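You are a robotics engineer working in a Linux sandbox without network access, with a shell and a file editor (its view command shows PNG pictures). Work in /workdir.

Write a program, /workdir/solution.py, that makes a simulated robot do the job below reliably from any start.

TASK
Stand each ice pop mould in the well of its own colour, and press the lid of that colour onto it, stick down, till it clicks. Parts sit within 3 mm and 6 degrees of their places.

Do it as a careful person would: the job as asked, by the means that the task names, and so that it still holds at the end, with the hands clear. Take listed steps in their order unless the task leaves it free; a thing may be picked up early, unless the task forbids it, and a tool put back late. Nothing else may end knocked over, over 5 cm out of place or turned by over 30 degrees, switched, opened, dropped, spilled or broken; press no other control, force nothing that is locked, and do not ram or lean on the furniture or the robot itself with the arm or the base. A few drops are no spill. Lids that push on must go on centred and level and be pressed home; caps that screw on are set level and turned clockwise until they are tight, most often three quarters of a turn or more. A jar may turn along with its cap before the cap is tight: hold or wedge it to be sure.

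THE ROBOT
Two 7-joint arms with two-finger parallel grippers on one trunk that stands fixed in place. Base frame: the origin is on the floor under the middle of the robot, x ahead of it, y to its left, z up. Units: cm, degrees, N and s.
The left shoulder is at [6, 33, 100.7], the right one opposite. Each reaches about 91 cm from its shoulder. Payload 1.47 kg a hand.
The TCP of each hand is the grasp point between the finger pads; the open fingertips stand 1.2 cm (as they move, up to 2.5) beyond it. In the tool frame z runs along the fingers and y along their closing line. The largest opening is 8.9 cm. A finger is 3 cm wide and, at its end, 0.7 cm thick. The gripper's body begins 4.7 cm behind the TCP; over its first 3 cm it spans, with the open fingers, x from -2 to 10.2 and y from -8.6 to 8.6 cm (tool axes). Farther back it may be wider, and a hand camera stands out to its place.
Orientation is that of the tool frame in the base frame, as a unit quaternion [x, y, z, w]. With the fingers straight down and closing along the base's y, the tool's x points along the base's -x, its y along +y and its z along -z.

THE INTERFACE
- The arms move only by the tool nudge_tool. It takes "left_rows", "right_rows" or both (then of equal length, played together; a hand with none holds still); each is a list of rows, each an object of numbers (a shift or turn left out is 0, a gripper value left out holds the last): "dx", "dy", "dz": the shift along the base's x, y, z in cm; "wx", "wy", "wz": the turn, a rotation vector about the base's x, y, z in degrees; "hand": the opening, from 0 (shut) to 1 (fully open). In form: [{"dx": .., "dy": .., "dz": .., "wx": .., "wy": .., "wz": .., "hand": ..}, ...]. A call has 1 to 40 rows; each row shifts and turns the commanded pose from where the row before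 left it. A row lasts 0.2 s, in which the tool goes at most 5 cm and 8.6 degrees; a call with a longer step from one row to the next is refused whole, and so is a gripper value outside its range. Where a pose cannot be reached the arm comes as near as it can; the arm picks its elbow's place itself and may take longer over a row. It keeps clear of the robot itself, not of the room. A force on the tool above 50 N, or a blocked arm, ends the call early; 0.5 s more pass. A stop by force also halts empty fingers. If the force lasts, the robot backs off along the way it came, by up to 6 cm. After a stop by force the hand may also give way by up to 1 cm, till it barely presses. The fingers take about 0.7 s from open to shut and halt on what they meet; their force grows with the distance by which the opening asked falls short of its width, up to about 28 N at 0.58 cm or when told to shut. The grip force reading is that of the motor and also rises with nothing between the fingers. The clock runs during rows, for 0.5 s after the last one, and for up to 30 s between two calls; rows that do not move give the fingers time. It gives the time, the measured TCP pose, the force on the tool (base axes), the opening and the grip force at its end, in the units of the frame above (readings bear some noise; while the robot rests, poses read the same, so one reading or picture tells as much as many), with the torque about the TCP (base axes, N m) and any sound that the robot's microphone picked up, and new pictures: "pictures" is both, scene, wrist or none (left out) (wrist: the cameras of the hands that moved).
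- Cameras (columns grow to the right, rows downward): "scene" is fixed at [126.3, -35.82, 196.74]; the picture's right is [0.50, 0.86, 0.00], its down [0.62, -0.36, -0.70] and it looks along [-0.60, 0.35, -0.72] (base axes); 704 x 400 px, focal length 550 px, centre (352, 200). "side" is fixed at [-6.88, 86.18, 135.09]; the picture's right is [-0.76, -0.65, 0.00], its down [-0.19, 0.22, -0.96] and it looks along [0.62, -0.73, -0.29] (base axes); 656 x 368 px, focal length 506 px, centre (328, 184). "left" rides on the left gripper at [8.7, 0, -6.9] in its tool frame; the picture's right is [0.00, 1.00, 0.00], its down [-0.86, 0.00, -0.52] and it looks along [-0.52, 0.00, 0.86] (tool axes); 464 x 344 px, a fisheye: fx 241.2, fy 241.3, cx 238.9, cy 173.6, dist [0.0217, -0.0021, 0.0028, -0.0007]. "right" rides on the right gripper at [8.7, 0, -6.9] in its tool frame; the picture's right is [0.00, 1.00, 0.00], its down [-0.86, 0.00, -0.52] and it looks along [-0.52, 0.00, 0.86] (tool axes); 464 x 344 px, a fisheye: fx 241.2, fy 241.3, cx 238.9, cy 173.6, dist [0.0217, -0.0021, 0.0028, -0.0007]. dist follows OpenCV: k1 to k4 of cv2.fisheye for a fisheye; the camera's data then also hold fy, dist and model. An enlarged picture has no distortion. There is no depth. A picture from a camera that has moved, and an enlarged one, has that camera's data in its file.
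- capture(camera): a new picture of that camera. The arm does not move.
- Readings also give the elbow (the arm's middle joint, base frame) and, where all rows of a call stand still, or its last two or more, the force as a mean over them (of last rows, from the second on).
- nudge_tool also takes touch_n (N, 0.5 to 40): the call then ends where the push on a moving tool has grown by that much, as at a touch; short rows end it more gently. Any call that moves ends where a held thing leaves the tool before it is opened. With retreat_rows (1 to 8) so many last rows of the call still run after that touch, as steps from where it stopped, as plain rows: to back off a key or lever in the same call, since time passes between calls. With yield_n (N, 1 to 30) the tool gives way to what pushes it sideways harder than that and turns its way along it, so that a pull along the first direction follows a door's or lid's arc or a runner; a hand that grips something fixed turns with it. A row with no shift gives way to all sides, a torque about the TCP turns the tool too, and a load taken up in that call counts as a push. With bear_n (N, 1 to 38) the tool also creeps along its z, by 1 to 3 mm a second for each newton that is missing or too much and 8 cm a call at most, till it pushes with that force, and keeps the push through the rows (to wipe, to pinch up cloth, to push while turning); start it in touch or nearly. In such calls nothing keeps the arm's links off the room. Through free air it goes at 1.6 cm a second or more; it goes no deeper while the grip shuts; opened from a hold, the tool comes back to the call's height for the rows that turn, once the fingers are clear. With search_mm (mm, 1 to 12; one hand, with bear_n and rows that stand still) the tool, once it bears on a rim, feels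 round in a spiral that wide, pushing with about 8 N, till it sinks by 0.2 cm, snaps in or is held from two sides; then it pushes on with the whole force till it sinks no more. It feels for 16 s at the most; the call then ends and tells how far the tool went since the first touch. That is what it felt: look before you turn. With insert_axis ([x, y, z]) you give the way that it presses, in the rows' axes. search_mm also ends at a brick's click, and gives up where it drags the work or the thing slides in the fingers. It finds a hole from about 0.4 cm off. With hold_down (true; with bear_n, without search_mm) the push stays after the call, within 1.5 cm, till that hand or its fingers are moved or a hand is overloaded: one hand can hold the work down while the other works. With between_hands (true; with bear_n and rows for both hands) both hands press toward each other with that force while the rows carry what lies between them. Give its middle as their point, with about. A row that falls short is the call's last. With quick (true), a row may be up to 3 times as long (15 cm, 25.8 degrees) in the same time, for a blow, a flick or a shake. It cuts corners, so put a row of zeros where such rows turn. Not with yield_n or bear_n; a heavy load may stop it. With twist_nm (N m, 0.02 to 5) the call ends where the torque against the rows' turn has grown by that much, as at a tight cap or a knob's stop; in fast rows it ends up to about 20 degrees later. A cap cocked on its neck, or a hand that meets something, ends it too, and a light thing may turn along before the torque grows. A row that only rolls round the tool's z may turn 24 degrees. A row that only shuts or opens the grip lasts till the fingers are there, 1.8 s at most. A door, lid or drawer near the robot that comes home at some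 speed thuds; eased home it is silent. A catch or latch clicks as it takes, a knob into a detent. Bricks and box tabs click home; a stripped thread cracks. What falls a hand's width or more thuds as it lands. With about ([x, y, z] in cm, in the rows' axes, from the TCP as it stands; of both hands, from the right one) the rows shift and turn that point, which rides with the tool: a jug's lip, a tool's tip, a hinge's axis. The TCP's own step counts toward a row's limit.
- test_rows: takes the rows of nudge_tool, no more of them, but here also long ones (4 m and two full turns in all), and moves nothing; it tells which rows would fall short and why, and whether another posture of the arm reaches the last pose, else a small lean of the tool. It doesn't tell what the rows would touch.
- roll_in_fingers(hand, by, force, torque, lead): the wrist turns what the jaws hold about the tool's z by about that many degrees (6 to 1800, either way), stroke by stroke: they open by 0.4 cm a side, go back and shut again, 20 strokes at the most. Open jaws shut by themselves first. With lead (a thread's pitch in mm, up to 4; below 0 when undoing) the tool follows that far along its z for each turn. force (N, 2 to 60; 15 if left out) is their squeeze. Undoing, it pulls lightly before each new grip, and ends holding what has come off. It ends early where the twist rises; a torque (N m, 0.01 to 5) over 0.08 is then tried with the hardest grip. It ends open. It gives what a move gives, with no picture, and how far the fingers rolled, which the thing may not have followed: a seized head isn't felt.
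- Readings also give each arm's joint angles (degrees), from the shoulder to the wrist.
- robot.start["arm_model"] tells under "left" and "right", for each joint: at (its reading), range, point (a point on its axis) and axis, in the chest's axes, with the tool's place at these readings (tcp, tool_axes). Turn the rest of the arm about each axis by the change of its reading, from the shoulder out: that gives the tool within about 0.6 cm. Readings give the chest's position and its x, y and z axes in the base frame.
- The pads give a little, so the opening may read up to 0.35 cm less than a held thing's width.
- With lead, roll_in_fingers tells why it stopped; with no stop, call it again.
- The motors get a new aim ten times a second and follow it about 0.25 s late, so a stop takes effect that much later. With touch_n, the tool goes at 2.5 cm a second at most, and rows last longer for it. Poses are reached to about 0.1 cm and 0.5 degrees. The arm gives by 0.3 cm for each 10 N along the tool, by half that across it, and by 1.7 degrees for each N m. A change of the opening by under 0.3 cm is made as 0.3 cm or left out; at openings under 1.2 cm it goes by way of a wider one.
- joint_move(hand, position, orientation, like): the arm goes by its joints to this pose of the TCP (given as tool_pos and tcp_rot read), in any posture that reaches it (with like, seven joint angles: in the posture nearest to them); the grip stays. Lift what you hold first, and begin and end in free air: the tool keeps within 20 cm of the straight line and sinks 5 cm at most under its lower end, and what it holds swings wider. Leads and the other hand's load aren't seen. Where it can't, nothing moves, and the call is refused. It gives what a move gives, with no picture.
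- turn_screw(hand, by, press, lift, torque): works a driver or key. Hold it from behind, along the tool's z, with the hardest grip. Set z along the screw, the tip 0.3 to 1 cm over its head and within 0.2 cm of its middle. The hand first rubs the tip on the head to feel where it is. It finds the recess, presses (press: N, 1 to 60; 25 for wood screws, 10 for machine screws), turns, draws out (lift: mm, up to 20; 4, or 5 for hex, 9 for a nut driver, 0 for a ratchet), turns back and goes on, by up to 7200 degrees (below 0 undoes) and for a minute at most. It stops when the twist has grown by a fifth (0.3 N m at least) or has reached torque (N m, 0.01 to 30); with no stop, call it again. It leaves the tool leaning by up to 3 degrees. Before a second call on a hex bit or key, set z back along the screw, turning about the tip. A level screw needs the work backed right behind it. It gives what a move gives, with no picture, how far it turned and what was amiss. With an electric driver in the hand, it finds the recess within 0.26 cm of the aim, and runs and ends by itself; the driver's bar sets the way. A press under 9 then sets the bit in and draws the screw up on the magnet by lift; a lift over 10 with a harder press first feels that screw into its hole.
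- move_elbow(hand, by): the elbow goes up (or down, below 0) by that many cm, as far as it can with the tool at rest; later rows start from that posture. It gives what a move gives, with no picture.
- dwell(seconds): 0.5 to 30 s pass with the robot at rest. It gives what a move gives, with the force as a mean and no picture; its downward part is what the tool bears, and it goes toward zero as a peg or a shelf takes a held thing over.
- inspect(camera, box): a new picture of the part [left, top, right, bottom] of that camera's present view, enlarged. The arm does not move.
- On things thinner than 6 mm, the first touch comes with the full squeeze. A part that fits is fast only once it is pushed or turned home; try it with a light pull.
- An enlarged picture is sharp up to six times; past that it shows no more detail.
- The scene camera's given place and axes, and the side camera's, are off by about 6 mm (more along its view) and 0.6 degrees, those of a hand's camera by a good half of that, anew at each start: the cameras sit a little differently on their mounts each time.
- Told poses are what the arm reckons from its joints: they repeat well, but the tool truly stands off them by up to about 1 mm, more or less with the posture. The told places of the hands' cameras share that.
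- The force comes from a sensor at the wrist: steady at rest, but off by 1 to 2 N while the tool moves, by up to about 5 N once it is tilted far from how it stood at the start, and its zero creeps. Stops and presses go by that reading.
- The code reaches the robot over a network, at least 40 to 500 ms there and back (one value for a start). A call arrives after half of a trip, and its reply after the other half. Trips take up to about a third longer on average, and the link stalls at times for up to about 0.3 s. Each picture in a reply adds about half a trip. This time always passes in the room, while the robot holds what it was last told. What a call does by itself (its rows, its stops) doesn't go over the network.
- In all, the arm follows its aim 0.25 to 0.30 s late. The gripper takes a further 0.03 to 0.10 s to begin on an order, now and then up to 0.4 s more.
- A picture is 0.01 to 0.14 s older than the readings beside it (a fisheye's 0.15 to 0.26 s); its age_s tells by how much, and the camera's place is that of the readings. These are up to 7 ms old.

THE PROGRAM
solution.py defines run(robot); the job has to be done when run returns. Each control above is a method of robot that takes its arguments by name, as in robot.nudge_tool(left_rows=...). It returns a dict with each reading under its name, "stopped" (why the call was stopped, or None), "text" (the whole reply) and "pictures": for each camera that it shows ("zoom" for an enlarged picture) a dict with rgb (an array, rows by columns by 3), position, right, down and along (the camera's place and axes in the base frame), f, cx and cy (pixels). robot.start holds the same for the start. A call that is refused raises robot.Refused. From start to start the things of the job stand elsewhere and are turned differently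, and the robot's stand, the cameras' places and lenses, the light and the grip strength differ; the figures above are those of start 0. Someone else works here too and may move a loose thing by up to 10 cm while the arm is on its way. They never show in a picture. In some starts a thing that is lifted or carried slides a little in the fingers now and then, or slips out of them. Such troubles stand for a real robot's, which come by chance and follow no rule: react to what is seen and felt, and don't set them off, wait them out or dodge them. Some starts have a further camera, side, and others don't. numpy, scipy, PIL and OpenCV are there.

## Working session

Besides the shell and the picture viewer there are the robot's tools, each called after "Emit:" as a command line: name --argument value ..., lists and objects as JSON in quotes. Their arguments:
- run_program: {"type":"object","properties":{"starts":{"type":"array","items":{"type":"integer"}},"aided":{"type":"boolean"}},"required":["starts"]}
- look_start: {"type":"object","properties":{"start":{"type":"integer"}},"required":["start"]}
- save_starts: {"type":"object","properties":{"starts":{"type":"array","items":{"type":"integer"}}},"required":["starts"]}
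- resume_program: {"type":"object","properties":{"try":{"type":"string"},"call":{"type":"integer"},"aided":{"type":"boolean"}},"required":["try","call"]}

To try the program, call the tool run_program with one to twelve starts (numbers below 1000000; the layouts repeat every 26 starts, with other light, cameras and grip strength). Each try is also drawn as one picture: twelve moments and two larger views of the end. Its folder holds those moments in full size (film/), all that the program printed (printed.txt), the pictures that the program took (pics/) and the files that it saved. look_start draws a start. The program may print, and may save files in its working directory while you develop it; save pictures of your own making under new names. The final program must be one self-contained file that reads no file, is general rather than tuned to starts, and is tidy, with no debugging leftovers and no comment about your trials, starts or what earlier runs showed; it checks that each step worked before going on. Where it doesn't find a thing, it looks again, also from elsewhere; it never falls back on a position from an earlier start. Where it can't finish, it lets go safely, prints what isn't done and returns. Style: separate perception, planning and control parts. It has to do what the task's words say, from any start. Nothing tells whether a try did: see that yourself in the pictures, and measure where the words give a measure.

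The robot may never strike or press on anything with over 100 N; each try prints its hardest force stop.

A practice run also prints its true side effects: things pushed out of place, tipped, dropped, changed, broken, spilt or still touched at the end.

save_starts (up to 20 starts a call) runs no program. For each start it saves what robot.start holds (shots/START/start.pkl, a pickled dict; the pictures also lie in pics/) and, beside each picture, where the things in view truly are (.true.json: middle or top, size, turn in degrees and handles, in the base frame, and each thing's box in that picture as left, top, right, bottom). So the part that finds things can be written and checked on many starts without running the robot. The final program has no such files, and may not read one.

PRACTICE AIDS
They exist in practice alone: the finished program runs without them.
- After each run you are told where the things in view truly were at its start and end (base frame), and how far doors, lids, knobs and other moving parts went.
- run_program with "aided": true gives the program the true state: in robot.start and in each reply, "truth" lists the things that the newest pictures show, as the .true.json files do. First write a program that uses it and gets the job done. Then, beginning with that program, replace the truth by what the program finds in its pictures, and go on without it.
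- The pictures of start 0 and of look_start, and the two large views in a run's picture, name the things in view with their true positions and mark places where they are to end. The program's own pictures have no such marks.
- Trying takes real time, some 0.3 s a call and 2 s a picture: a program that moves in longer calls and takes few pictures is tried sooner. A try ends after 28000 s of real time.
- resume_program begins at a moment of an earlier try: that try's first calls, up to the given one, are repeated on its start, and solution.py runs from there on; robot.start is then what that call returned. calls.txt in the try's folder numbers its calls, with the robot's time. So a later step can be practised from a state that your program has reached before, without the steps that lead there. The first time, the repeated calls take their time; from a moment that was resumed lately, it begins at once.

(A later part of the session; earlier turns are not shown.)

View /workdir/tmp/m.png

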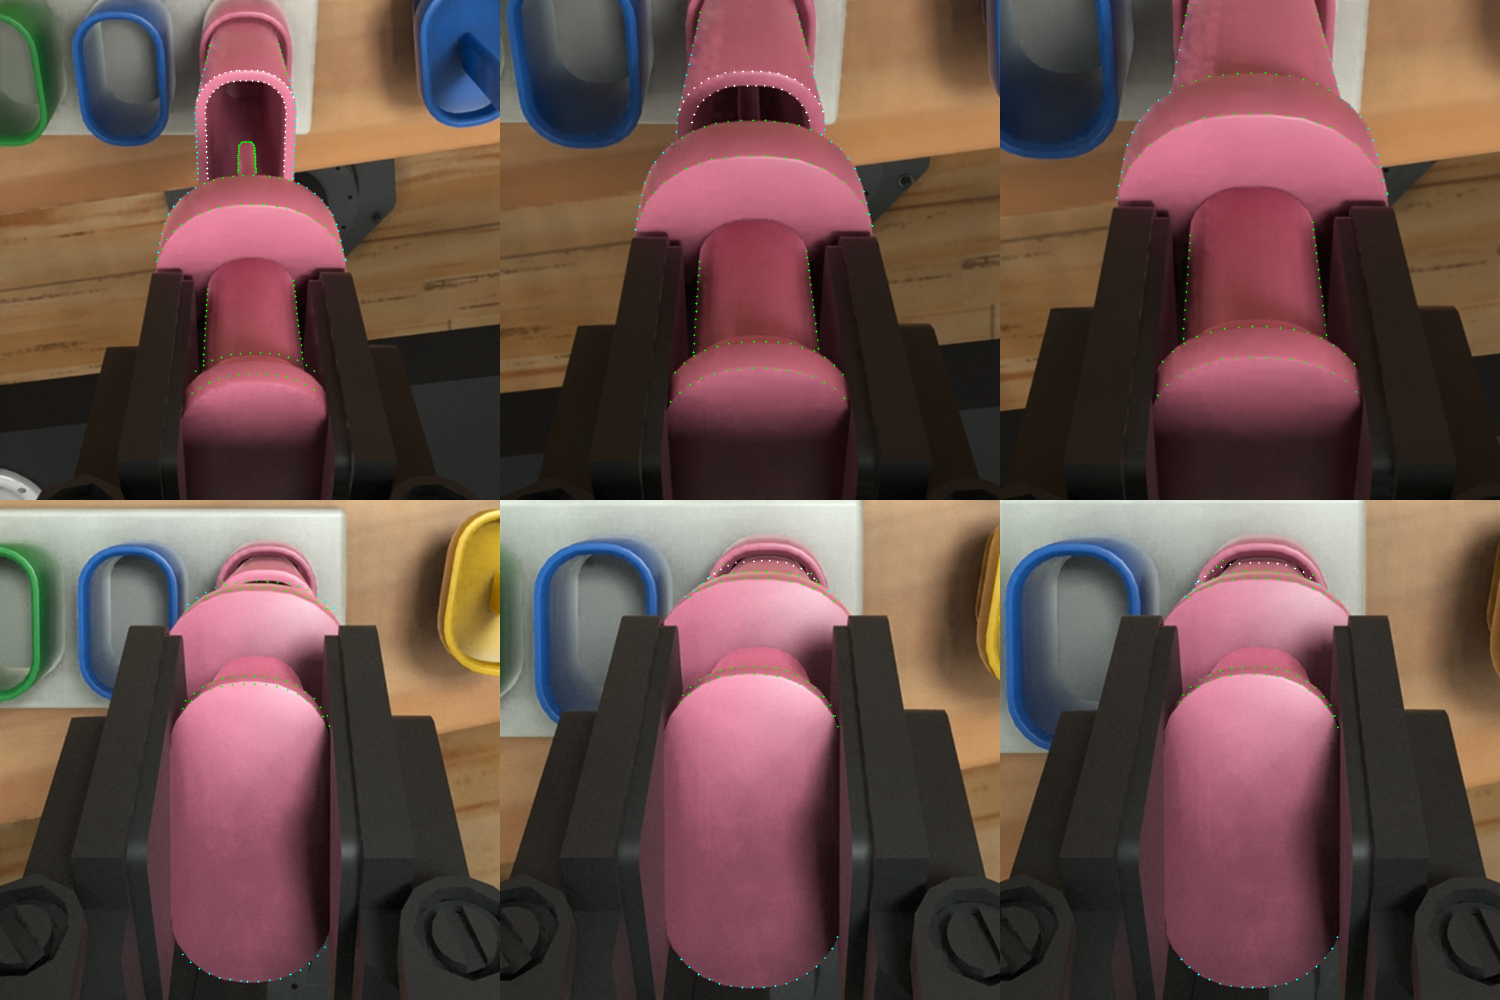

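```bash
cd /workdir; ls; wc -l src/*.py
```

```text
__pycache__
bak
dev
pics
runs
shots
solution.py
src
start0
tmp
  249 src/a_geometry.py
  190 src/b_views.py
  151 src/c_fit.py
  164 src/d_scene.py
   82 src/e_arm.py
   86 src/f_room.py
  308 src/g_plan.py
  157 src/h_hand.py
  315 src/i_job.py
 1702 total
```

```bash
cd /workdir; cat src/a_geometry.py src/b_views.py
```

```text
"""Stand five ice pop moulds in their wells and press their lids on.

The lids stand on their handles, so each is taken by its stick with one hand and
passed to the other, which holds the handle and brings it stick down.

Units are cm, degrees and N. Poses are 4 x 4 matrices in the robot's base frame.
"""
import contextlib
import itertools
import re
import time
from collections import Counter, namedtuple

import cv2
import numpy as np
from scipy.spatial.transform import Rotation


# =============================================================================
# Geometry
# =============================================================================

def shift(x=0.0, y=0.0, z=0.0):
    pose = np.eye(4)
    pose[:3, 3] = x, y, z
    return pose


def turn(x=0.0, y=0.0, z=0.0):
    """Pose turned by a rotation vector."""
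    pose = np.eye(4)
    pose[:3, :3] = cv2.Rodrigues(np.radians([x, y, z]))[0]
    return pose


def nudged(pose, step):
    """The pose shifted by step[:3] and turned by step[3:], in its own axes."""
    return pose @ shift(*step[:3]) @ turn(*step[3:])


def inverse(pose):
    result = np.eye(4)
    result[:3, :3] = pose[:3, :3].T
    result[:3, 3] = -pose[:3, :3].T @ pose[:3, 3]
    return result


def apply(pose, points):
    return np.asarray(points, float) @ pose[:3, :3].T + pose[:3, 3]


def step_between(start, end):
    """Shift and rotation vector from one pose to another, in the base's axes."""
    rotation = Rotation.from_matrix(end[:3, :3] @ start[:3, :3].T)
    return np.r_[end[:3, 3] - start[:3, 3], rotation.as_rotvec(degrees=True)]


def stepped(pose, step):
    """The pose shifted by step[:3] and turned by step[3:], in the base's axes."""
    result = turn(*step[3:]) @ pose
    result[:3, 3] = pose[:3, 3] + step[:3]
    return result


def gap_between(start, end):
    """Distance and angle between two poses."""
    step = step_between(start, end)
    return np.linalg.norm(step[:3]), np.linalg.norm(step[3:])


def heading(pose):
    return np.degrees(np.arctan2(pose[1, 0], pose[0, 0]))


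def wrapped(angle, period=360.0):
    return (angle + period / 2) % period - period / 2


def unit(vectors):
    return vectors / np.maximum(np.linalg.norm(vectors, axis=-1, keepdims=True), 1e-9)


class Solid:
    """Convex body between two rounded rectangles (half length, half width, radius, z).

    `mouth` is the outline of an opening in its upper face.
    """
    ANGLES = np.concatenate([np.linspace(0, 90, 7) + 90 * k for k in range(4)])
    COUNT = len(ANGLES)

    def __init__(self, lower, upper, mouth=None):
        self.lower, self.upper = self.ring(*lower), self.ring(*upper)
        self.mouth = None if mouth is None else self.ring(*mouth, upper[3])
        self.corners = np.r_[self.lower, self.upper]
        self.centre = self.corners.mean(0)
        self.radius = np.linalg.norm(self.corners - self.centre, axis=1).max()
        around = np.roll(self.lower + self.upper, -1, 0) - self.lower - self.upper
        sides = unit(np.cross(around, self.upper - self.lower))
        self.normals = np.r_[sides, [[0, 0, -1], [0, 0, 1]]]
        self.offsets = np.r_[(sides * self.lower).sum(1), -lower[3], upper[3]]

    @classmethod
    def ring(cls, length, width, radius, z):
        angles = np.radians(cls.ANGLES)
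        x = np.repeat([1, -1, -1, 1], cls.COUNT // 4) * (length - radius)
        y = np.repeat([1, 1, -1, -1], cls.COUNT // 4) * (width - radius)
        return np.c_[x + radius * np.cos(angles), y + radius * np.sin(angles), np.full(cls.COUNT, z)]

    def hides(self, points, eye, margin=0.0):
        """Whether the body, grown by the margin, stands between the points and the eye."""
        outside = points @ self.normals.T - self.offsets - margin
        rate = (eye - points) @ self.normals.T
        crossing = -outside / np.where(np.abs(rate) < 1e-9, 1e-9, rate)
        enters = np.where(rate < 0, crossing, -np.inf).max(1)
        leaves = np.where(rate >= 0, crossing, np.inf).min(1)
        return np.maximum(enters, 0.002) < np.minimum(leaves, 1.0)

    def edges(self, eye):
        """Segments (start, end, kind) that show from the eye."""
        facing = self.normals @ eye > self.offsets
        sides, bottom, top = facing[:-2], facing[-2], facing[-1]
        lower_next, upper_next = np.roll(self.lower, -1, 0), np.roll(self.upper, -1, 0)
        groups = [(self.lower, lower_next, sides != bottom, OUTLINE),
                  (self.upper, upper_next, sides != top, OUTLINE),
                  (lower_next, upper_next, sides != np.roll(sides, -1), OUTLINE)]
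        if self.mouth is not None and top:
            groups += [(self.upper, upper_next, sides, RIM),
                       (self.mouth, np.roll(self.mouth, -1, 0), np.ones_like(sides), MOUTH)]
        if bottom:
            groups.append((self.lower, lower_next, sides, CREASE))
        return (np.concatenate([start[shown] for start, _, shown, _ in groups]),
                np.concatenate([end[shown] for _, end, shown, _ in groups]),
                np.concatenate([np.full(shown.sum(), kind) for _, _, shown, kind in groups]))


# Kinds of edges: against the background, outer and inner edge of a rim, between two faces.
OUTLINE, RIM, MOUTH, CREASE = range(4)


def prism(length, width, radius, bottom, top, mouth=None):
    return Solid((length, width, radius, bottom), (length, width, radius, top), mouth)


# =============================================================================
# The parts. Each has x along its length and z from its closed to its open end.
# =============================================================================

COLOURS = ("pink", "blue", "green", "yellow", "red")  # as the wells follow each other
TABLE_HEIGHT = 90.0
PLATE_HEIGHT, WELL_HEIGHT, WELL_PITCH = 1.03, 4.16, 4.4
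MOULD_HEIGHT = 8.43
HANDLE_WIDTH, STICK_WIDTH, CAP_BACK, CAP_LIP, LID_HEIGHT = 2.18, 0.44, 3.17, 4.2, 9.68
LID_TOUCH, LID_HOME = 3.7, 3.52  # the mould's rim along the lid's z, loosely on and clicked home

SHAPES = {
    "well": [prism(2.49, 1.6, 1.4, PLATE_HEIGHT, WELL_HEIGHT, (2.245, 1.355, 1.16))],
    "mould": [Solid((2.0, 1.1, 0.89, 0.0), (2.295, 1.39, 1.19, MOULD_HEIGHT), (2.01, 1.11, 0.91))],
    "lid": [prism(2.645, 1.745, 1.56, CAP_BACK, CAP_LIP, (2.445, 1.55, 1.37)),
            prism(0.69, STICK_WIDTH / 2, 0.19, LID_HOME, LID_HEIGHT),
            prism(1.6, 0.79, 0.69, 0.4, CAP_BACK),
            prism(1.895, HANDLE_WIDTH / 2, 0.98, 0.0, 0.4)],
}


class Piece:
    """A coloured part at a pose within a body; a body is a list of pieces."""

    def __init__(self, kind, colour, pose=np.eye(4)):
        self.kind, self.colour, self.pose = kind, colour, pose
        self.solids, self.part = SHAPES[kind], (kind, colour)

    def moved(self, pose):
        return Piece(self.kind, self.colour, pose @ self.pose)

    def corners(self):
        return apply(self.pose, np.concatenate([solid.corners for solid in self.solids]))

    def middle(self):
        corners = self.corners()
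        return (corners.min(0) + corners.max(0)) / 2


def placed(body, pose):
    return [piece.moved(pose) for piece in body]


def solids_of(pieces):
    return [(solid, piece.pose) for piece in pieces for solid in piece.solids]


def well_pose(colour):
    """Pose of a well in the rack's frame."""
    return shift(y=(COLOURS.index(colour) - 2) * WELL_PITCH)


def resting(kind, tilt, spin=0.0):
    """Pose of a part, tipped over by the tilt, that rests on z = 0 with its middle over the origin."""
    piece = Piece(kind, None, turn(x=tilt) @ turn(z=spin))
    return shift(*-piece.middle()[:2], -piece.corners()[:, 2].min()) @ piece.pose


WELLS = [Piece("well", colour, well_pose(colour)) for colour in COLOURS]
PLATE = prism(3.6, 11.6, 0.3, 0.0, PLATE_HEIGHT)
PARTS = list(itertools.product(("mould", "lid"), COLOURS))
# How the parts come to rest on the table; standing is the first.
RESTS = {"mould": [resting("mould", *way) for way in ((0,), (88,), (88, 90), (180,))],
         "lid": [resting("lid", *way) for way in ((0,), (78,), (105,), (77, 90), (110, 90))]}


# =============================================================================
# The hand, in the tool's frame
# =============================================================================

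HANDS = ("left", "right")
FULL_OPENING = 8.9
CAMERA = shift(8.7, 0, -6.93) @ turn(y=-31.17) @ turn(z=90)
FINGER_BOXES = 4  # so many of the hand's boxes are the fingers


def finger_reach(opening):
    """How far the fingertips stand beyond the TCP."""
    return 2.45 - 0.09 * (opening / 2 - 0.7) ** 2


def hand_boxes(opening):
    """Boxes (lower corner, upper corner) that hold the hand."""
    y, tip = opening / 2, finger_reach(opening)
    one_side = [((-1.5, y, tip - 4.45), (1.5, y + 0.7, tip)),
                ((-0.8, y, tip - 6.7), (0.8, y + 1.35, tip - 0.35)),
                ((-1.3, y + 0.3, -6.0), (1.3, y + 2.7, tip - 3.7)),
                ((-1.0, y + 2.7, -8.0), (1.0, min(y + 4.75, 8.6), tip - 4.6))]
    boxes = []
    for low, high in one_side:
        boxes += [(low, high), ((low[0], -high[1], low[2]), (high[0], -low[1], high[2]))]
    return np.array(boxes + [((-2.2, -5.1, -8.0), (2.2, 5.1, -4.7)),     # palm
                             ((-3.9, -5.1, -15.0), (3.9, 5.1, -8.0)),    # body
                             ((-6.0, -1.8, -13.0), (-3.0, 1.8, -7.5)),   # box on its back
                             ((3.5, -0.6, -12.0), (8.0, 0.6, -8.0)),     # camera stalk
                             ((7.2, -1.5, -9.7), (11.2, 1.5, -5.7)),     # camera
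                             ((-5.0, -5.0, -30.0), (5.0, 5.0, -15.0))])  # wrist


def hand_screens(tool, opening):
    """The fingers, their links and the palm as (solid, pose), to tell what they hide."""
    screens = []
    for low, high in hand_boxes(opening)[:2 * FINGER_BOXES + 1]:
        (x, y, _), (length, width, _) = (low + high) / 2, (high - low) / 2
        screens.append((prism(length, width, 0.05, low[2], high[2]), tool @ shift(x, y)))
    return screens


# =============================================================================
# Perception: pictures
# =============================================================================

WOOD, PALE, UNKNOWN = 5, 6, 7  # labels of pixels that have none of the parts' colours


def label_colours(rgb):
    """For each pixel the index of its part colour, or WOOD, PALE or UNKNOWN (dark)."""
    smooth = cv2.GaussianBlur(rgb.astype(np.float32) / 255, (0, 0), 0.7)
    hue, strength, value = cv2.split(cv2.cvtColor(smooth, cv2.COLOR_RGB2HSV))
    hue = np.where(hue > 290, hue - 360, hue)
    red = (hue > -4) & (hue < 16) & (strength > 0.55)
    tests = [(hue < 9) & (hue > -45) & (strength > 0.2) & ~red,
             (hue > 195) & (hue < 255) & (strength > 0.27),
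             (hue > 66) & (hue < 160) & (strength > 0.3),
             (hue > 33) & (hue < 62) & (strength > np.clip(0.62 - (hue - 36) * 0.016, 0.42, 0.68)),
             red]
    labels = np.where((strength > 0.22) & (hue > 9) & (hue < 48), WOOD, PALE).astype(np.uint8)
    labels[value < 0.22] = UNKNOWN
    for index, test in enumerate(tests):
        labels[test & (value > 0.13)] = index
    return labels


def camera_pose(picture):
    axes = np.array([picture["right"], picture["down"], picture["along"]], float).T
    pose = shift(*picture["position"])
    pose[:3, :3] = Rotation.from_matrix(axes).as_matrix()
    return pose


class View:
    """A picture with its camera.

    `mount` corrects the camera's told pose; `screens` are parts of the robot in its way.
    """

    def __init__(self, picture, mount=np.eye(4), screens=()):
        self.rgb = np.asarray(picture["rgb"])
        self.size = np.array(self.rgb.shape[1::-1])
        self.told = camera_pose(picture)
        self.pose = self.told @ mount
        self.focal = np.array([picture["f"], picture.get("fy", picture["f"])], float)
        self.centre = np.array([picture["cx"], picture["cy"]], float) - 0.5
        self.fisheye = picture["dist"] if picture.get("model") == "fisheye" else None
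        self.labels = label_colours(self.rgb)
        self.smooth = cv2.GaussianBlur(self.rgb.astype(np.float32), (0, 0), 0.8)
        self.screens = list(screens)

    @property
    def eye(self):
        return self.pose[:3, 3]

    def project(self, points, pose=None):
        local = apply(inverse(self.pose if pose is None else pose), points)
        if self.fisheye is None:
            flat = local[..., :2] / np.maximum(local[..., 2:], 0.1)
        else:
            radius = np.maximum(np.linalg.norm(local[..., :2], axis=-1, keepdims=True), 1e-9)
            angle = np.arctan2(radius, local[..., 2:])
            bend = 1 + sum(k * angle ** (2 * n + 2) for n, k in enumerate(self.fisheye))
            flat = local[..., :2] / radius * angle * bend
        return flat * self.focal + self.centre

    def contains(self, pixels, border=0.0):
        return ((pixels >= border) & (pixels <= self.size - 1 - border)).all(-1)

    def pixels_per_cm(self, points):
        return self.focal[0] / np.linalg.norm(points - self.eye, axis=-1)

    def outlines(self, solids):
        """The convex outline of each (solid, pose), in eighths of a pixel."""
        pixels = self.project(np.array([apply(pose, solid.corners) for solid, pose in solids]))
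        return [cv2.convexHull(corners) for corners in np.round(8 * np.clip(pixels, -4000, 4000)).astype(np.int32)]

    def silhouette(self, solids, grow=0):
        """Mask of the pixels that the (solid, pose) cover."""
        mask = np.zeros(self.labels.shape, np.uint8)
        for outline in self.outlines(solids) if solids else ():
            cv2.fillConvexPoly(mask, outline, 1, shift=3)
        return cv2.dilate(mask, np.ones((2 * grow + 1, 2 * grow + 1), np.uint8)) > 0


# =============================================================================
# Perception: finding a body by its silhouette
# =============================================================================

class Search:
    """Finds bodies in some views; the pixels of the `known` pieces count for nothing."""
    CELL = 0.5
    XS, YS, ZS = np.arange(36, 92, CELL), np.arange(-62, 56, CELL), np.arange(0.5, 13, 1.0)

    def __init__(self, views, known=()):
        self.views = views
        self.labels = [np.where(view.silhouette(view.screens), UNKNOWN, view.labels) for view in views]
        self.cells = None
        self.explain(known)

    def explain(self, pieces):
        for view, labels in zip(self.views, self.labels):
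            for piece in pieces:
                grow = min(int(0.25 * view.pixels_per_cm(piece.pose[:3, 3])), 20)
                covered = view.silhouette(solids_of([piece]), grow)
                labels[covered & (labels == COLOURS.index(piece.colour))] = UNKNOWN

    @staticmethod
    def votes(piece):
        """What each label says for the piece being there."""
        votes = np.array([-0.25] * len(COLOURS) + [-1.0, -0.05 if piece.kind == "well" else -0.8, -0.05])
        votes[COLOURS.index(piece.colour)] = 1.0
        return votes.astype(np.float32)

    def cover(self, pieces):
        """Area (cm2) that speaks for the pieces less that against them, and their seen area."""
        score = area = 0.0
        for view, labels in zip(self.views, self.labels):
            for piece in pieces:
                outlines = view.outlines(solids_of([piece]))
                corners = np.concatenate(outlines)[:, 0] // 8
                low, high = np.maximum(corners.min(0), 0), np.minimum(corners.max(0) + 2, view.size)
                if (high <= low).any():
                    continue
                mask = np.zeros((high - low)[::-1], np.uint8)
                for outline in outlines:
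                    cv2.fillConvexPoly(mask, outline - 8 * low.astype(np.int32), 1, shift=3)
                counts = np.bincount(labels[low[1]:high[1], low[0]:high[0]][mask > 0], minlength=UNKNOWN + 1)
                scale = view.pixels_per_cm(piece.pose[:3, 3]) ** -2
                score += scale * counts @ self.votes(piece)
                area += scale * counts[:UNKNOWN].sum()
        return score, area

    def polish(self, body, pose, steps):
        """Take the given steps, and ever smaller ones, while the silhouette fits better."""
        best = self.cover(placed(body, pose))[0]
        for size in (1.0, 0.5, 0.2):
            for _ in range(10):
                before = best
                for step in size * np.r_[steps, -steps]:
                    trial = nudged(pose, step)
                    score = self.cover(placed(body, trial))[0]
                    if score > best:
                        best, pose = score, trial
                if best == before:
                    break
        return pose

    def candidates(self, body, table, headings, count):
        """The best poses on a grid over the table, judged by points within the body."""
        if self.cells is None:
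            grid = np.stack(np.meshgrid(table + self.ZS, self.XS, self.YS, indexing="ij"), -1)[..., [1, 2, 0]]
            pixels = [np.round(view.project(grid)) for view in self.views]
            seen = [view.contains(at) for view, at in zip(self.views, pixels)]
            self.cells = [(inside, at[inside].astype(int).T) for inside, at in zip(seen, pixels)]
        scores = np.zeros((len(headings), len(self.XS), len(self.YS)), np.float32)
        for piece in body:
            field = np.zeros((len(self.ZS), len(self.XS), len(self.YS)), np.float32)
            for labels, (seen, (u, v)) in zip(self.labels, self.cells):
                field[seen] += self.votes(piece)[labels[v, u]]
            points = apply(piece.pose, np.concatenate(
                [solid.centre + share * (solid.corners[3::7] - solid.centre)
                 for solid in piece.solids for share in (0.4, 0.85)]))
            for score, angle in zip(scores, headings):
                for x, y, z in apply(turn(z=angle), points):
                    layer = field[int(np.clip(z, 0, len(self.ZS) - 1))]
                    score += np.roll(layer, (-round(x / self.CELL), -round(y / self.CELL)), (0, 1))
        poses = []
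        for _ in range(count):
            k, i, j = np.unravel_index(scores.argmax(), scores.shape)
            if scores[k, i, j] <= 0:
                break
            poses.append(shift(self.XS[i], self.YS[j], table) @ turn(z=headings[k]))
            scores[:, max(i - 6, 0):i + 7, max(j - 6, 0):j + 7] = 0
        return poses

    def find(self, body, table, rest=np.eye(4), sweep=180):
        """Pose, score and share of agreement of the best match of the body resting as `rest`."""
        resting, best = placed(body, rest), (None, 0.0, 0.0)
        span = max(np.linalg.norm(piece.corners()[:, :2], axis=1).max() for piece in resting)
        steps = np.diag([0.6, 0.6, 0, 0, 0, np.degrees(0.6 / span)])[[0, 1, 5]]
        for pose in self.candidates(resting, table, np.arange(0, sweep, 12.0), 3):
            pose = self.polish(resting, pose, steps[:2])
            turned = [pose @ turn(z=angle) for angle in np.arange(0, sweep, 20)]
            pose = self.polish(resting, max(turned, key=lambda trial: self.cover(placed(resting, trial))[0]), steps)
            score, area = self.cover(placed(resting, pose))
            if score > best[1]:
                best = pose @ rest, score, score / area
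        return best
```

```bash
cd /workdir; cat src/c_fit.py src/d_scene.py
```

```text
# =============================================================================
# Perception: measuring a pose from edges
# =============================================================================

def hidden(points, eye, solids, margin):
    """Which of the points the (solid, pose) hide from the eye."""
    result = np.zeros(len(points), bool)
    middle = points.mean(0)
    sight, spread = unit(middle - eye), np.linalg.norm(points - middle, axis=1).max()
    for solid, pose in solids:
        if np.linalg.norm(np.cross(apply(pose, solid.centre) - eye, sight)) < spread + solid.radius + margin:
            local = inverse(pose)
            result |= solid.hides(apply(local, points), apply(local, eye), margin)
    return result


def edge_points(view, piece, scene):
    """Points on the piece's edges that the view should show, their kinds and outward normals."""
    kin = view.silhouette(solids_of([other for other in scene if other.colour == piece.colour]))
    found = []
    for solid in piece.solids:
        eye = apply(inverse(piece.pose), view.eye)
        start, end, kinds = solid.edges(eye)
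        lengths = np.linalg.norm(np.cross(end - start, unit(start - eye)), axis=1)  # as they look from the eye
        marks = np.arange(0.01, lengths.sum(), 0.13 * solid.upper[:, 1].max() ** 0.6)
        index = np.searchsorted(np.cumsum(lengths), marks)
        back = (np.cumsum(lengths)[index] - marks) / lengths[index]
        local, kinds = end[index] - back[:, None] * (end - start)[index], kinds[index]
        points = apply(piece.pose, local)
        pixels = view.project(points)
        tangents = unit(view.project(apply(piece.pose, local + 0.01 * unit(end - start)[index])) - pixels)
        normals = tangents[:, ::-1] * [1, -1]
        middles = np.where(kinds[:, None] == OUTLINE, solid.centre, solid.upper.mean(0))
        normals *= np.where(((pixels - view.project(apply(piece.pose, middles))) * normals).sum(1) < 0, -1, 1)[:, None]
        beyond = pixels + normals * np.maximum(0.12 * view.pixels_per_cm(points), 2.0)[:, None]
        others = [(other, pose) for other, pose in solids_of(scene) if not (other is solid and pose is piece.pose)]
        keep = (view.contains(pixels, 4) & view.contains(beyond)
                & ~hidden(points, view.eye, others, 0.03) & ~hidden(points, view.eye, view.screens, 0.1))
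        if piece.kind == "well":
            keep &= local[:, 2] > WELL_HEIGHT - 0.8  # lower down the wall mirrors the white plate
        u, v = np.round(beyond[keep]).astype(int).T
        kinds = np.where((kinds[keep] == OUTLINE) & kin[v, u], CREASE, kinds[keep])
        found.append((points[keep], kinds, normals[keep]))
    return [np.concatenate(column) for column in zip(*found)]


def profiles(image, pixels, normals, offsets):
    """The image along each normal, averaged a little along the edge."""
    total = 0.0
    for across in (-1.5, 0.0, 1.5):
        at = (pixels + across * normals[:, ::-1] * [1, -1])[:, None] + normals[:, None] * offsets[:, None]
        at = at.astype(np.float32)
        total = total + cv2.remap(image, at[..., 0], at[..., 1], cv2.INTER_LINEAR, borderMode=cv2.BORDER_REPLICATE)
    return total / 3


def match_edges(view, piece, scene, reach):
    """Edge points of the piece, with their normals and the pixels where the picture has them.

    Only matched points are returned; the last value is the number that were looked for.
    """
    points, kinds, normals = edge_points(view, piece, scene)
    if reach > 0.2:  # from afar only the signed edges are safe
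        points, normals, kinds = (column[kinds != CREASE] for column in (points, normals, kinds))
    if not len(points):
        return points, normals, normals, 0
    pixels, scale = view.project(points), view.pixels_per_cm(points.mean(0))
    span, lag = max(int(reach * scale), 2), int(np.clip(0.08 * scale, 2, 5))
    offsets = np.arange(-span - lag - 3, span + lag + 4.0)
    member = (view.labels == COLOURS.index(piece.colour)).astype(np.float32)
    colours = profiles(view.smooth, pixels, normals, offsets)
    inside = profiles(member, pixels, normals, offsets)
    light = np.log(colours.max(2) + 20)

    def falls(values):
        sums = np.cumsum(values, 1)
        middle = np.arange(lag + 3, len(offsets) - lag - 3)
        return (sums[:, middle - 1] - sums[:, middle - lag - 1] - sums[:, middle + lag] + sums[:, middle]) / lag

    glow = falls(inside * np.clip(colours.max(2) / 110, 0, 1))
    shade = falls(light) * inside[:, lag + 3:-lag - 3]
    strength = np.choose(kinds[:, None], [glow, 2 * shade + glow, -2 * shade - glow, 1.5 * np.abs(shade)])
    near = offsets[lag + 3:-lag - 3]
    best = (strength * np.exp(-0.5 * (near / span) ** 2)).argmax(1)
    rows = np.arange(len(points))
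    matched = strength[rows, best] > 0.2

    best = best + lag + 3
    contrast = unit(colours[rows, best + lag] - colours[rows, best - lag])
    window = best[:, None] + np.arange(-3, 4)
    slope = ((colours[rows[:, None], window + 1] - colours[rows[:, None], window - 1]) * contrast[:, None]).sum(2)
    weight = np.maximum(slope - 0.5 * slope.max(1, keepdims=True), 0) + 1e-9
    offset = (weight * offsets[window]).sum(1) / weight.sum(1)
    targets = pixels + normals * offset[:, None]
    return points[matched], normals[matched], targets[matched], len(points)


def fit_edges(views, body, others, poses_of, spread, reaches):
    """Find the parameters at which the body's edges lie on those of the pictures.

    `poses_of(parameters)` gives the body's pose and each camera's; `spread` is how far each
    parameter is expected to lie from zero. Returns the parameters and, for each view, the
    share of the edges that fit and their number.
    """
    spread = np.asarray(spread, float)
    values = np.zeros(len(spread))
    for reach in reaches:
        pose, cameras = poses_of(values)
        pieces, matches = placed(body, pose), []
        for view, camera in zip(views, cameras):
            view.pose = camera
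            found = [match_edges(view, piece, pieces + list(others), reach) for piece in pieces]
            points, normals, targets = (np.concatenate([entry[k] for entry in found]) for k in range(3))
            matches.append((apply(inverse(pose), points), normals / view.pixels_per_cm(points)[:, None],
                            targets, sum(entry[3] for entry in found)))

        def misses(trial):
            body_pose, camera_poses = poses_of(trial)
            return [((view.project(apply(body_pose, points), camera) - targets) * normals).sum(1)
                    for view, camera, (points, normals, targets, _) in zip(views, camera_poses, matches)]

        for tolerance in (reach, reach / 2.5, reach / 5):
            miss = np.concatenate(misses(values))
            jacobian = np.array([np.concatenate(misses(values + step)) - miss for step in np.diag(spread * 1e-3)]) * 1e3
            weights = 1 / (1 + (miss / tolerance) ** 2) ** 2 / max(0.06, reach / 3) ** 2
            normal = (jacobian * weights) @ jacobian.T + np.eye(len(values))
            values = values - spread * np.linalg.solve(normal, (jacobian * weights) @ miss + values / spread)
    counts = [np.exp(-0.5 * (miss / 0.04) ** 2).sum() for miss in misses(values)]
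    return values, [(count / max(match[3], 1), count) for count, match in zip(counts, matches)]


REACHES = (0.6, 0.5, 0.35, 0.25, 0.18, 0.14, 0.12, 0.1)


def measure(views, body, pose, spread, others=(), reaches=REACHES):
    """The body's pose near the given one, and the share of its edges that fit (0 if few show)."""
    cameras = [view.pose for view in views]
    values, fits = fit_edges(views, body, others, lambda step: (nudged(pose, step), cameras), spread, reaches)
    return nudged(pose, values), max(share if count >= 25 else 0.0 for share, count in fits)


def calibrate(views, rack, others):
    """A hand camera's mount and the rack's pose, from views of the rack from several sides."""
    def poses_of(values):
        return nudged(rack, values[:6]), [nudged(view.told, values[6:]) for view in views]

    spread = [1.0, 1.0, 0.3, 0.1, 0.1, 4.0] + [0.35] * 3 + [0.4] * 3
    values, fits = fit_edges(views, WELLS, others, poses_of, spread, (0.9, 0.7) + REACHES)
    return nudged(np.eye(4), values[6:]), nudged(rack, values[:6]), min(share for share, _ in fits)


# =============================================================================
# Perception: where everything is
# =============================================================================

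FOUND = 0.35                 # the least share of a silhouette that has to fit
MEASURED, SURE = 0.4, 0.7    # the least share of edges that has to fit, and one that leaves no doubt
RACK_SPREAD = [0.4, 0.4, 0.03, 0.02, 0.02, 1.0]
LOAD_SPREAD = [0.5, 0.1, 0.5, 1.5, 8, 2.5]  # a held part moves mostly in the plane of the pads


def refine(view, body, pose, spread, others):
    """Measure a body that may be well off the given pose, if need be starting from all sides of it."""
    first = measure([view], body, pose, spread, others)
    if first[1] > SURE:
        return first
    steps = np.diag(spread)[np.array(spread) > [0.3] * 3 + [3] * 3]
    best = max((measure([view], body, nudged(pose, step), spread, others) for step in np.r_[steps, -steps]),
               key=lambda fit: fit[1])
    if max(best[1], first[1]) < MEASURED:
        return measure([view], body, Search([view], others).polish(body, pose, steps / 2), spread, others)
    return measure([view], body, best[0], spread, others) if best[1] > first[1] + 0.04 else first


class Scene:
    """What is known of the table: the rack, the parts in place in it and the loose parts."""

    def __init__(self):
        self.rack = None
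        self.seated = set()
        self.loose = {}
        self.zone = None  # outline of the area where the job's things stood, free of other things

    @property
    def table(self):
        return TABLE_HEIGHT if self.rack is None else self.rack[2, 3]

    @staticmethod
    def in_rack(part):
        """The part at its place, in the rack's frame."""
        kind, colour = part
        pose = well_pose(colour) @ shift(z=PLATE_HEIGHT)
        return Piece(kind, colour, pose if kind == "mould" else pose @ shift(z=MOULD_HEIGHT + LID_HOME) @ turn(x=180))

    def seat(self, part):
        return self.in_rack(part).moved(self.rack)

    def rack_body(self):
        return WELLS + [self.in_rack(part) for part in PARTS if part in self.seated]

    def rack_corners(self):
        return np.concatenate([well.corners() for well in placed(WELLS, self.rack)])

    def pieces(self, but=()):
        known = [] if self.rack is None else placed(self.rack_body(), self.rack)
        return [piece for piece in known + list(self.loose.values()) if piece.part not in but]

    def find_rack(self, views):
        """Look for the rack all over the table; returns whether it was found."""
        search, body = Search(views), self.rack_body()
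        pose, score, share = search.find(body, self.table, sweep=360)
        if share < FOUND / 3:  # from above, the wells show mostly their white floors
            return False
        if self.rack is None:
            self.rack = pose
        else:
            start = self.rack if search.cover(placed(body, self.rack))[0] > 0.8 * score else pose
            self.rack = measure(views, body, start, RACK_SPREAD, self.loose.values())[0]
        return True

    def forget(self, part):
        self.seated.discard(part)
        self.loose.pop(part, None)

    def find_parts(self, views, wanted):
        """Look for the wanted parts: where they were, else everywhere. Returns those that aren't found."""
        known = self.pieces()
        for piece in known[len(WELLS):]:
            score, area = Search(views, [other for other in known if other is not piece]).cover([piece])
            if area > 6 and score < area * (0.0 if piece.part in self.seated else 0.6):
                self.forget(piece.part)
        search = Search(views, self.pieces())
        return [part for part in wanted
                if part not in self.seated and part not in self.loose and not self.find_part(search, part)]

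    def find_part(self, search, part):
        """Look for a part at its place and all over the table; returns whether it was found."""
        kind, colour = part
        seat, best, best_score = self.seat(part), None, 0.0
        score, area = search.cover([seat])
        if area > 6 and score > FOUND * area and (kind == "mould" or ("mould", colour) in self.seated):
            best, best_score = seat, score
        for index, rest in enumerate(RESTS[kind]):
            pose, score, share = search.find([Piece(*part)], self.table, rest, 360 if index else 180)
            if score > best_score and share > FOUND:
                best, best_score = Piece(*part, pose), score
                if share > 0.75:
                    break
        if best is None:
            return False
        if best is seat and kind == "mould":
            self.seated.add(part)
        else:
            self.loose[part] = best  # a lid counts as loose till it is heard to click
        search.explain([best])
        return True

    def mark_zone(self):
        corners = np.concatenate([piece.corners() for piece in self.pieces()])
        self.zone = cv2.convexHull(corners[:, :2].astype(np.float32))

    def gone(self, view):
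        """The loose parts in whose place the view shows bare table."""
        covered, result = view.silhouette(view.screens, 2), []
        for part, piece in self.loose.items():
            if view.contains(view.project(piece.corners())).all():
                labels = view.labels[view.silhouette(solids_of([piece])) & ~covered]
                if (len(labels) > 60 and (labels == WOOD).mean() > 0.6
                        and (labels == COLOURS.index(piece.colour)).mean() < 0.12):
                    result.append(part)
        return result

    def measure_loose(self, view, part):
        """Correct a loose part's pose; returns whether it was seen."""
        piece = self.loose[part]
        frame = shift(*piece.middle())
        standing = piece.pose[2, 2] > 0.99
        spread = [1.0, 1.0, 0.1, 0.3, 0.3, 15] if standing else [1.0, 1.0, 0.25, 8, 8, 15]
        body = [piece.moved(inverse(frame))]
        frame, share = refine(view, body, frame, spread, self.pieces(but=[part]))
        if share > MEASURED:
            self.loose[part] = body[0].moved(frame)
        return share > MEASURED

    def measure_rack(self, view, others):
        """Correct the rack's pose; returns whether it was seen."""
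        others = others + [piece for piece in self.pieces() if piece.kind != "well"]
        pose, share = refine(view, WELLS, self.rack, RACK_SPREAD, others)
        if share > MEASURED:
            self.rack = pose
        return share > MEASURED

    def measure_seated(self, view, part, others):
        """The pose of a part that is in its place, or None."""
        piece = self.seat(part)
        frame = self.seat(("mould", piece.colour)).pose @ shift(z=MOULD_HEIGHT)
        body = [piece.moved(inverse(frame))]
        frame, share = refine(view, body, frame, [0.4, 0.4, 0.08, 1.0, 1.0, 3], others + self.pieces(but=[part]))
        return frame @ body[0].pose if share > MEASURED else None


def measure_load(view, tool, load, others):
    """The piece in the fingers, in the tool's frame, or None if it isn't seen there."""
    pose, share = refine(view, [load], tool, LOAD_SPREAD, others)
    return load.moved(inverse(tool) @ pose) if share > MEASURED else None


def find_load(view, tool, load, others):
    """Roughly where a piece is that has swung or slid far in the fingers, in the tool's frame."""
    search = Search([view], others)
    pose = max((tool @ turn(y=angle) for angle in range(-120, 121, 10)),
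               key=lambda trial: search.cover([load.moved(trial)])[0])
    return load.moved(inverse(tool) @ search.polish([load], pose, np.diag(LOAD_SPREAD)[[0, 2, 4]]))
```

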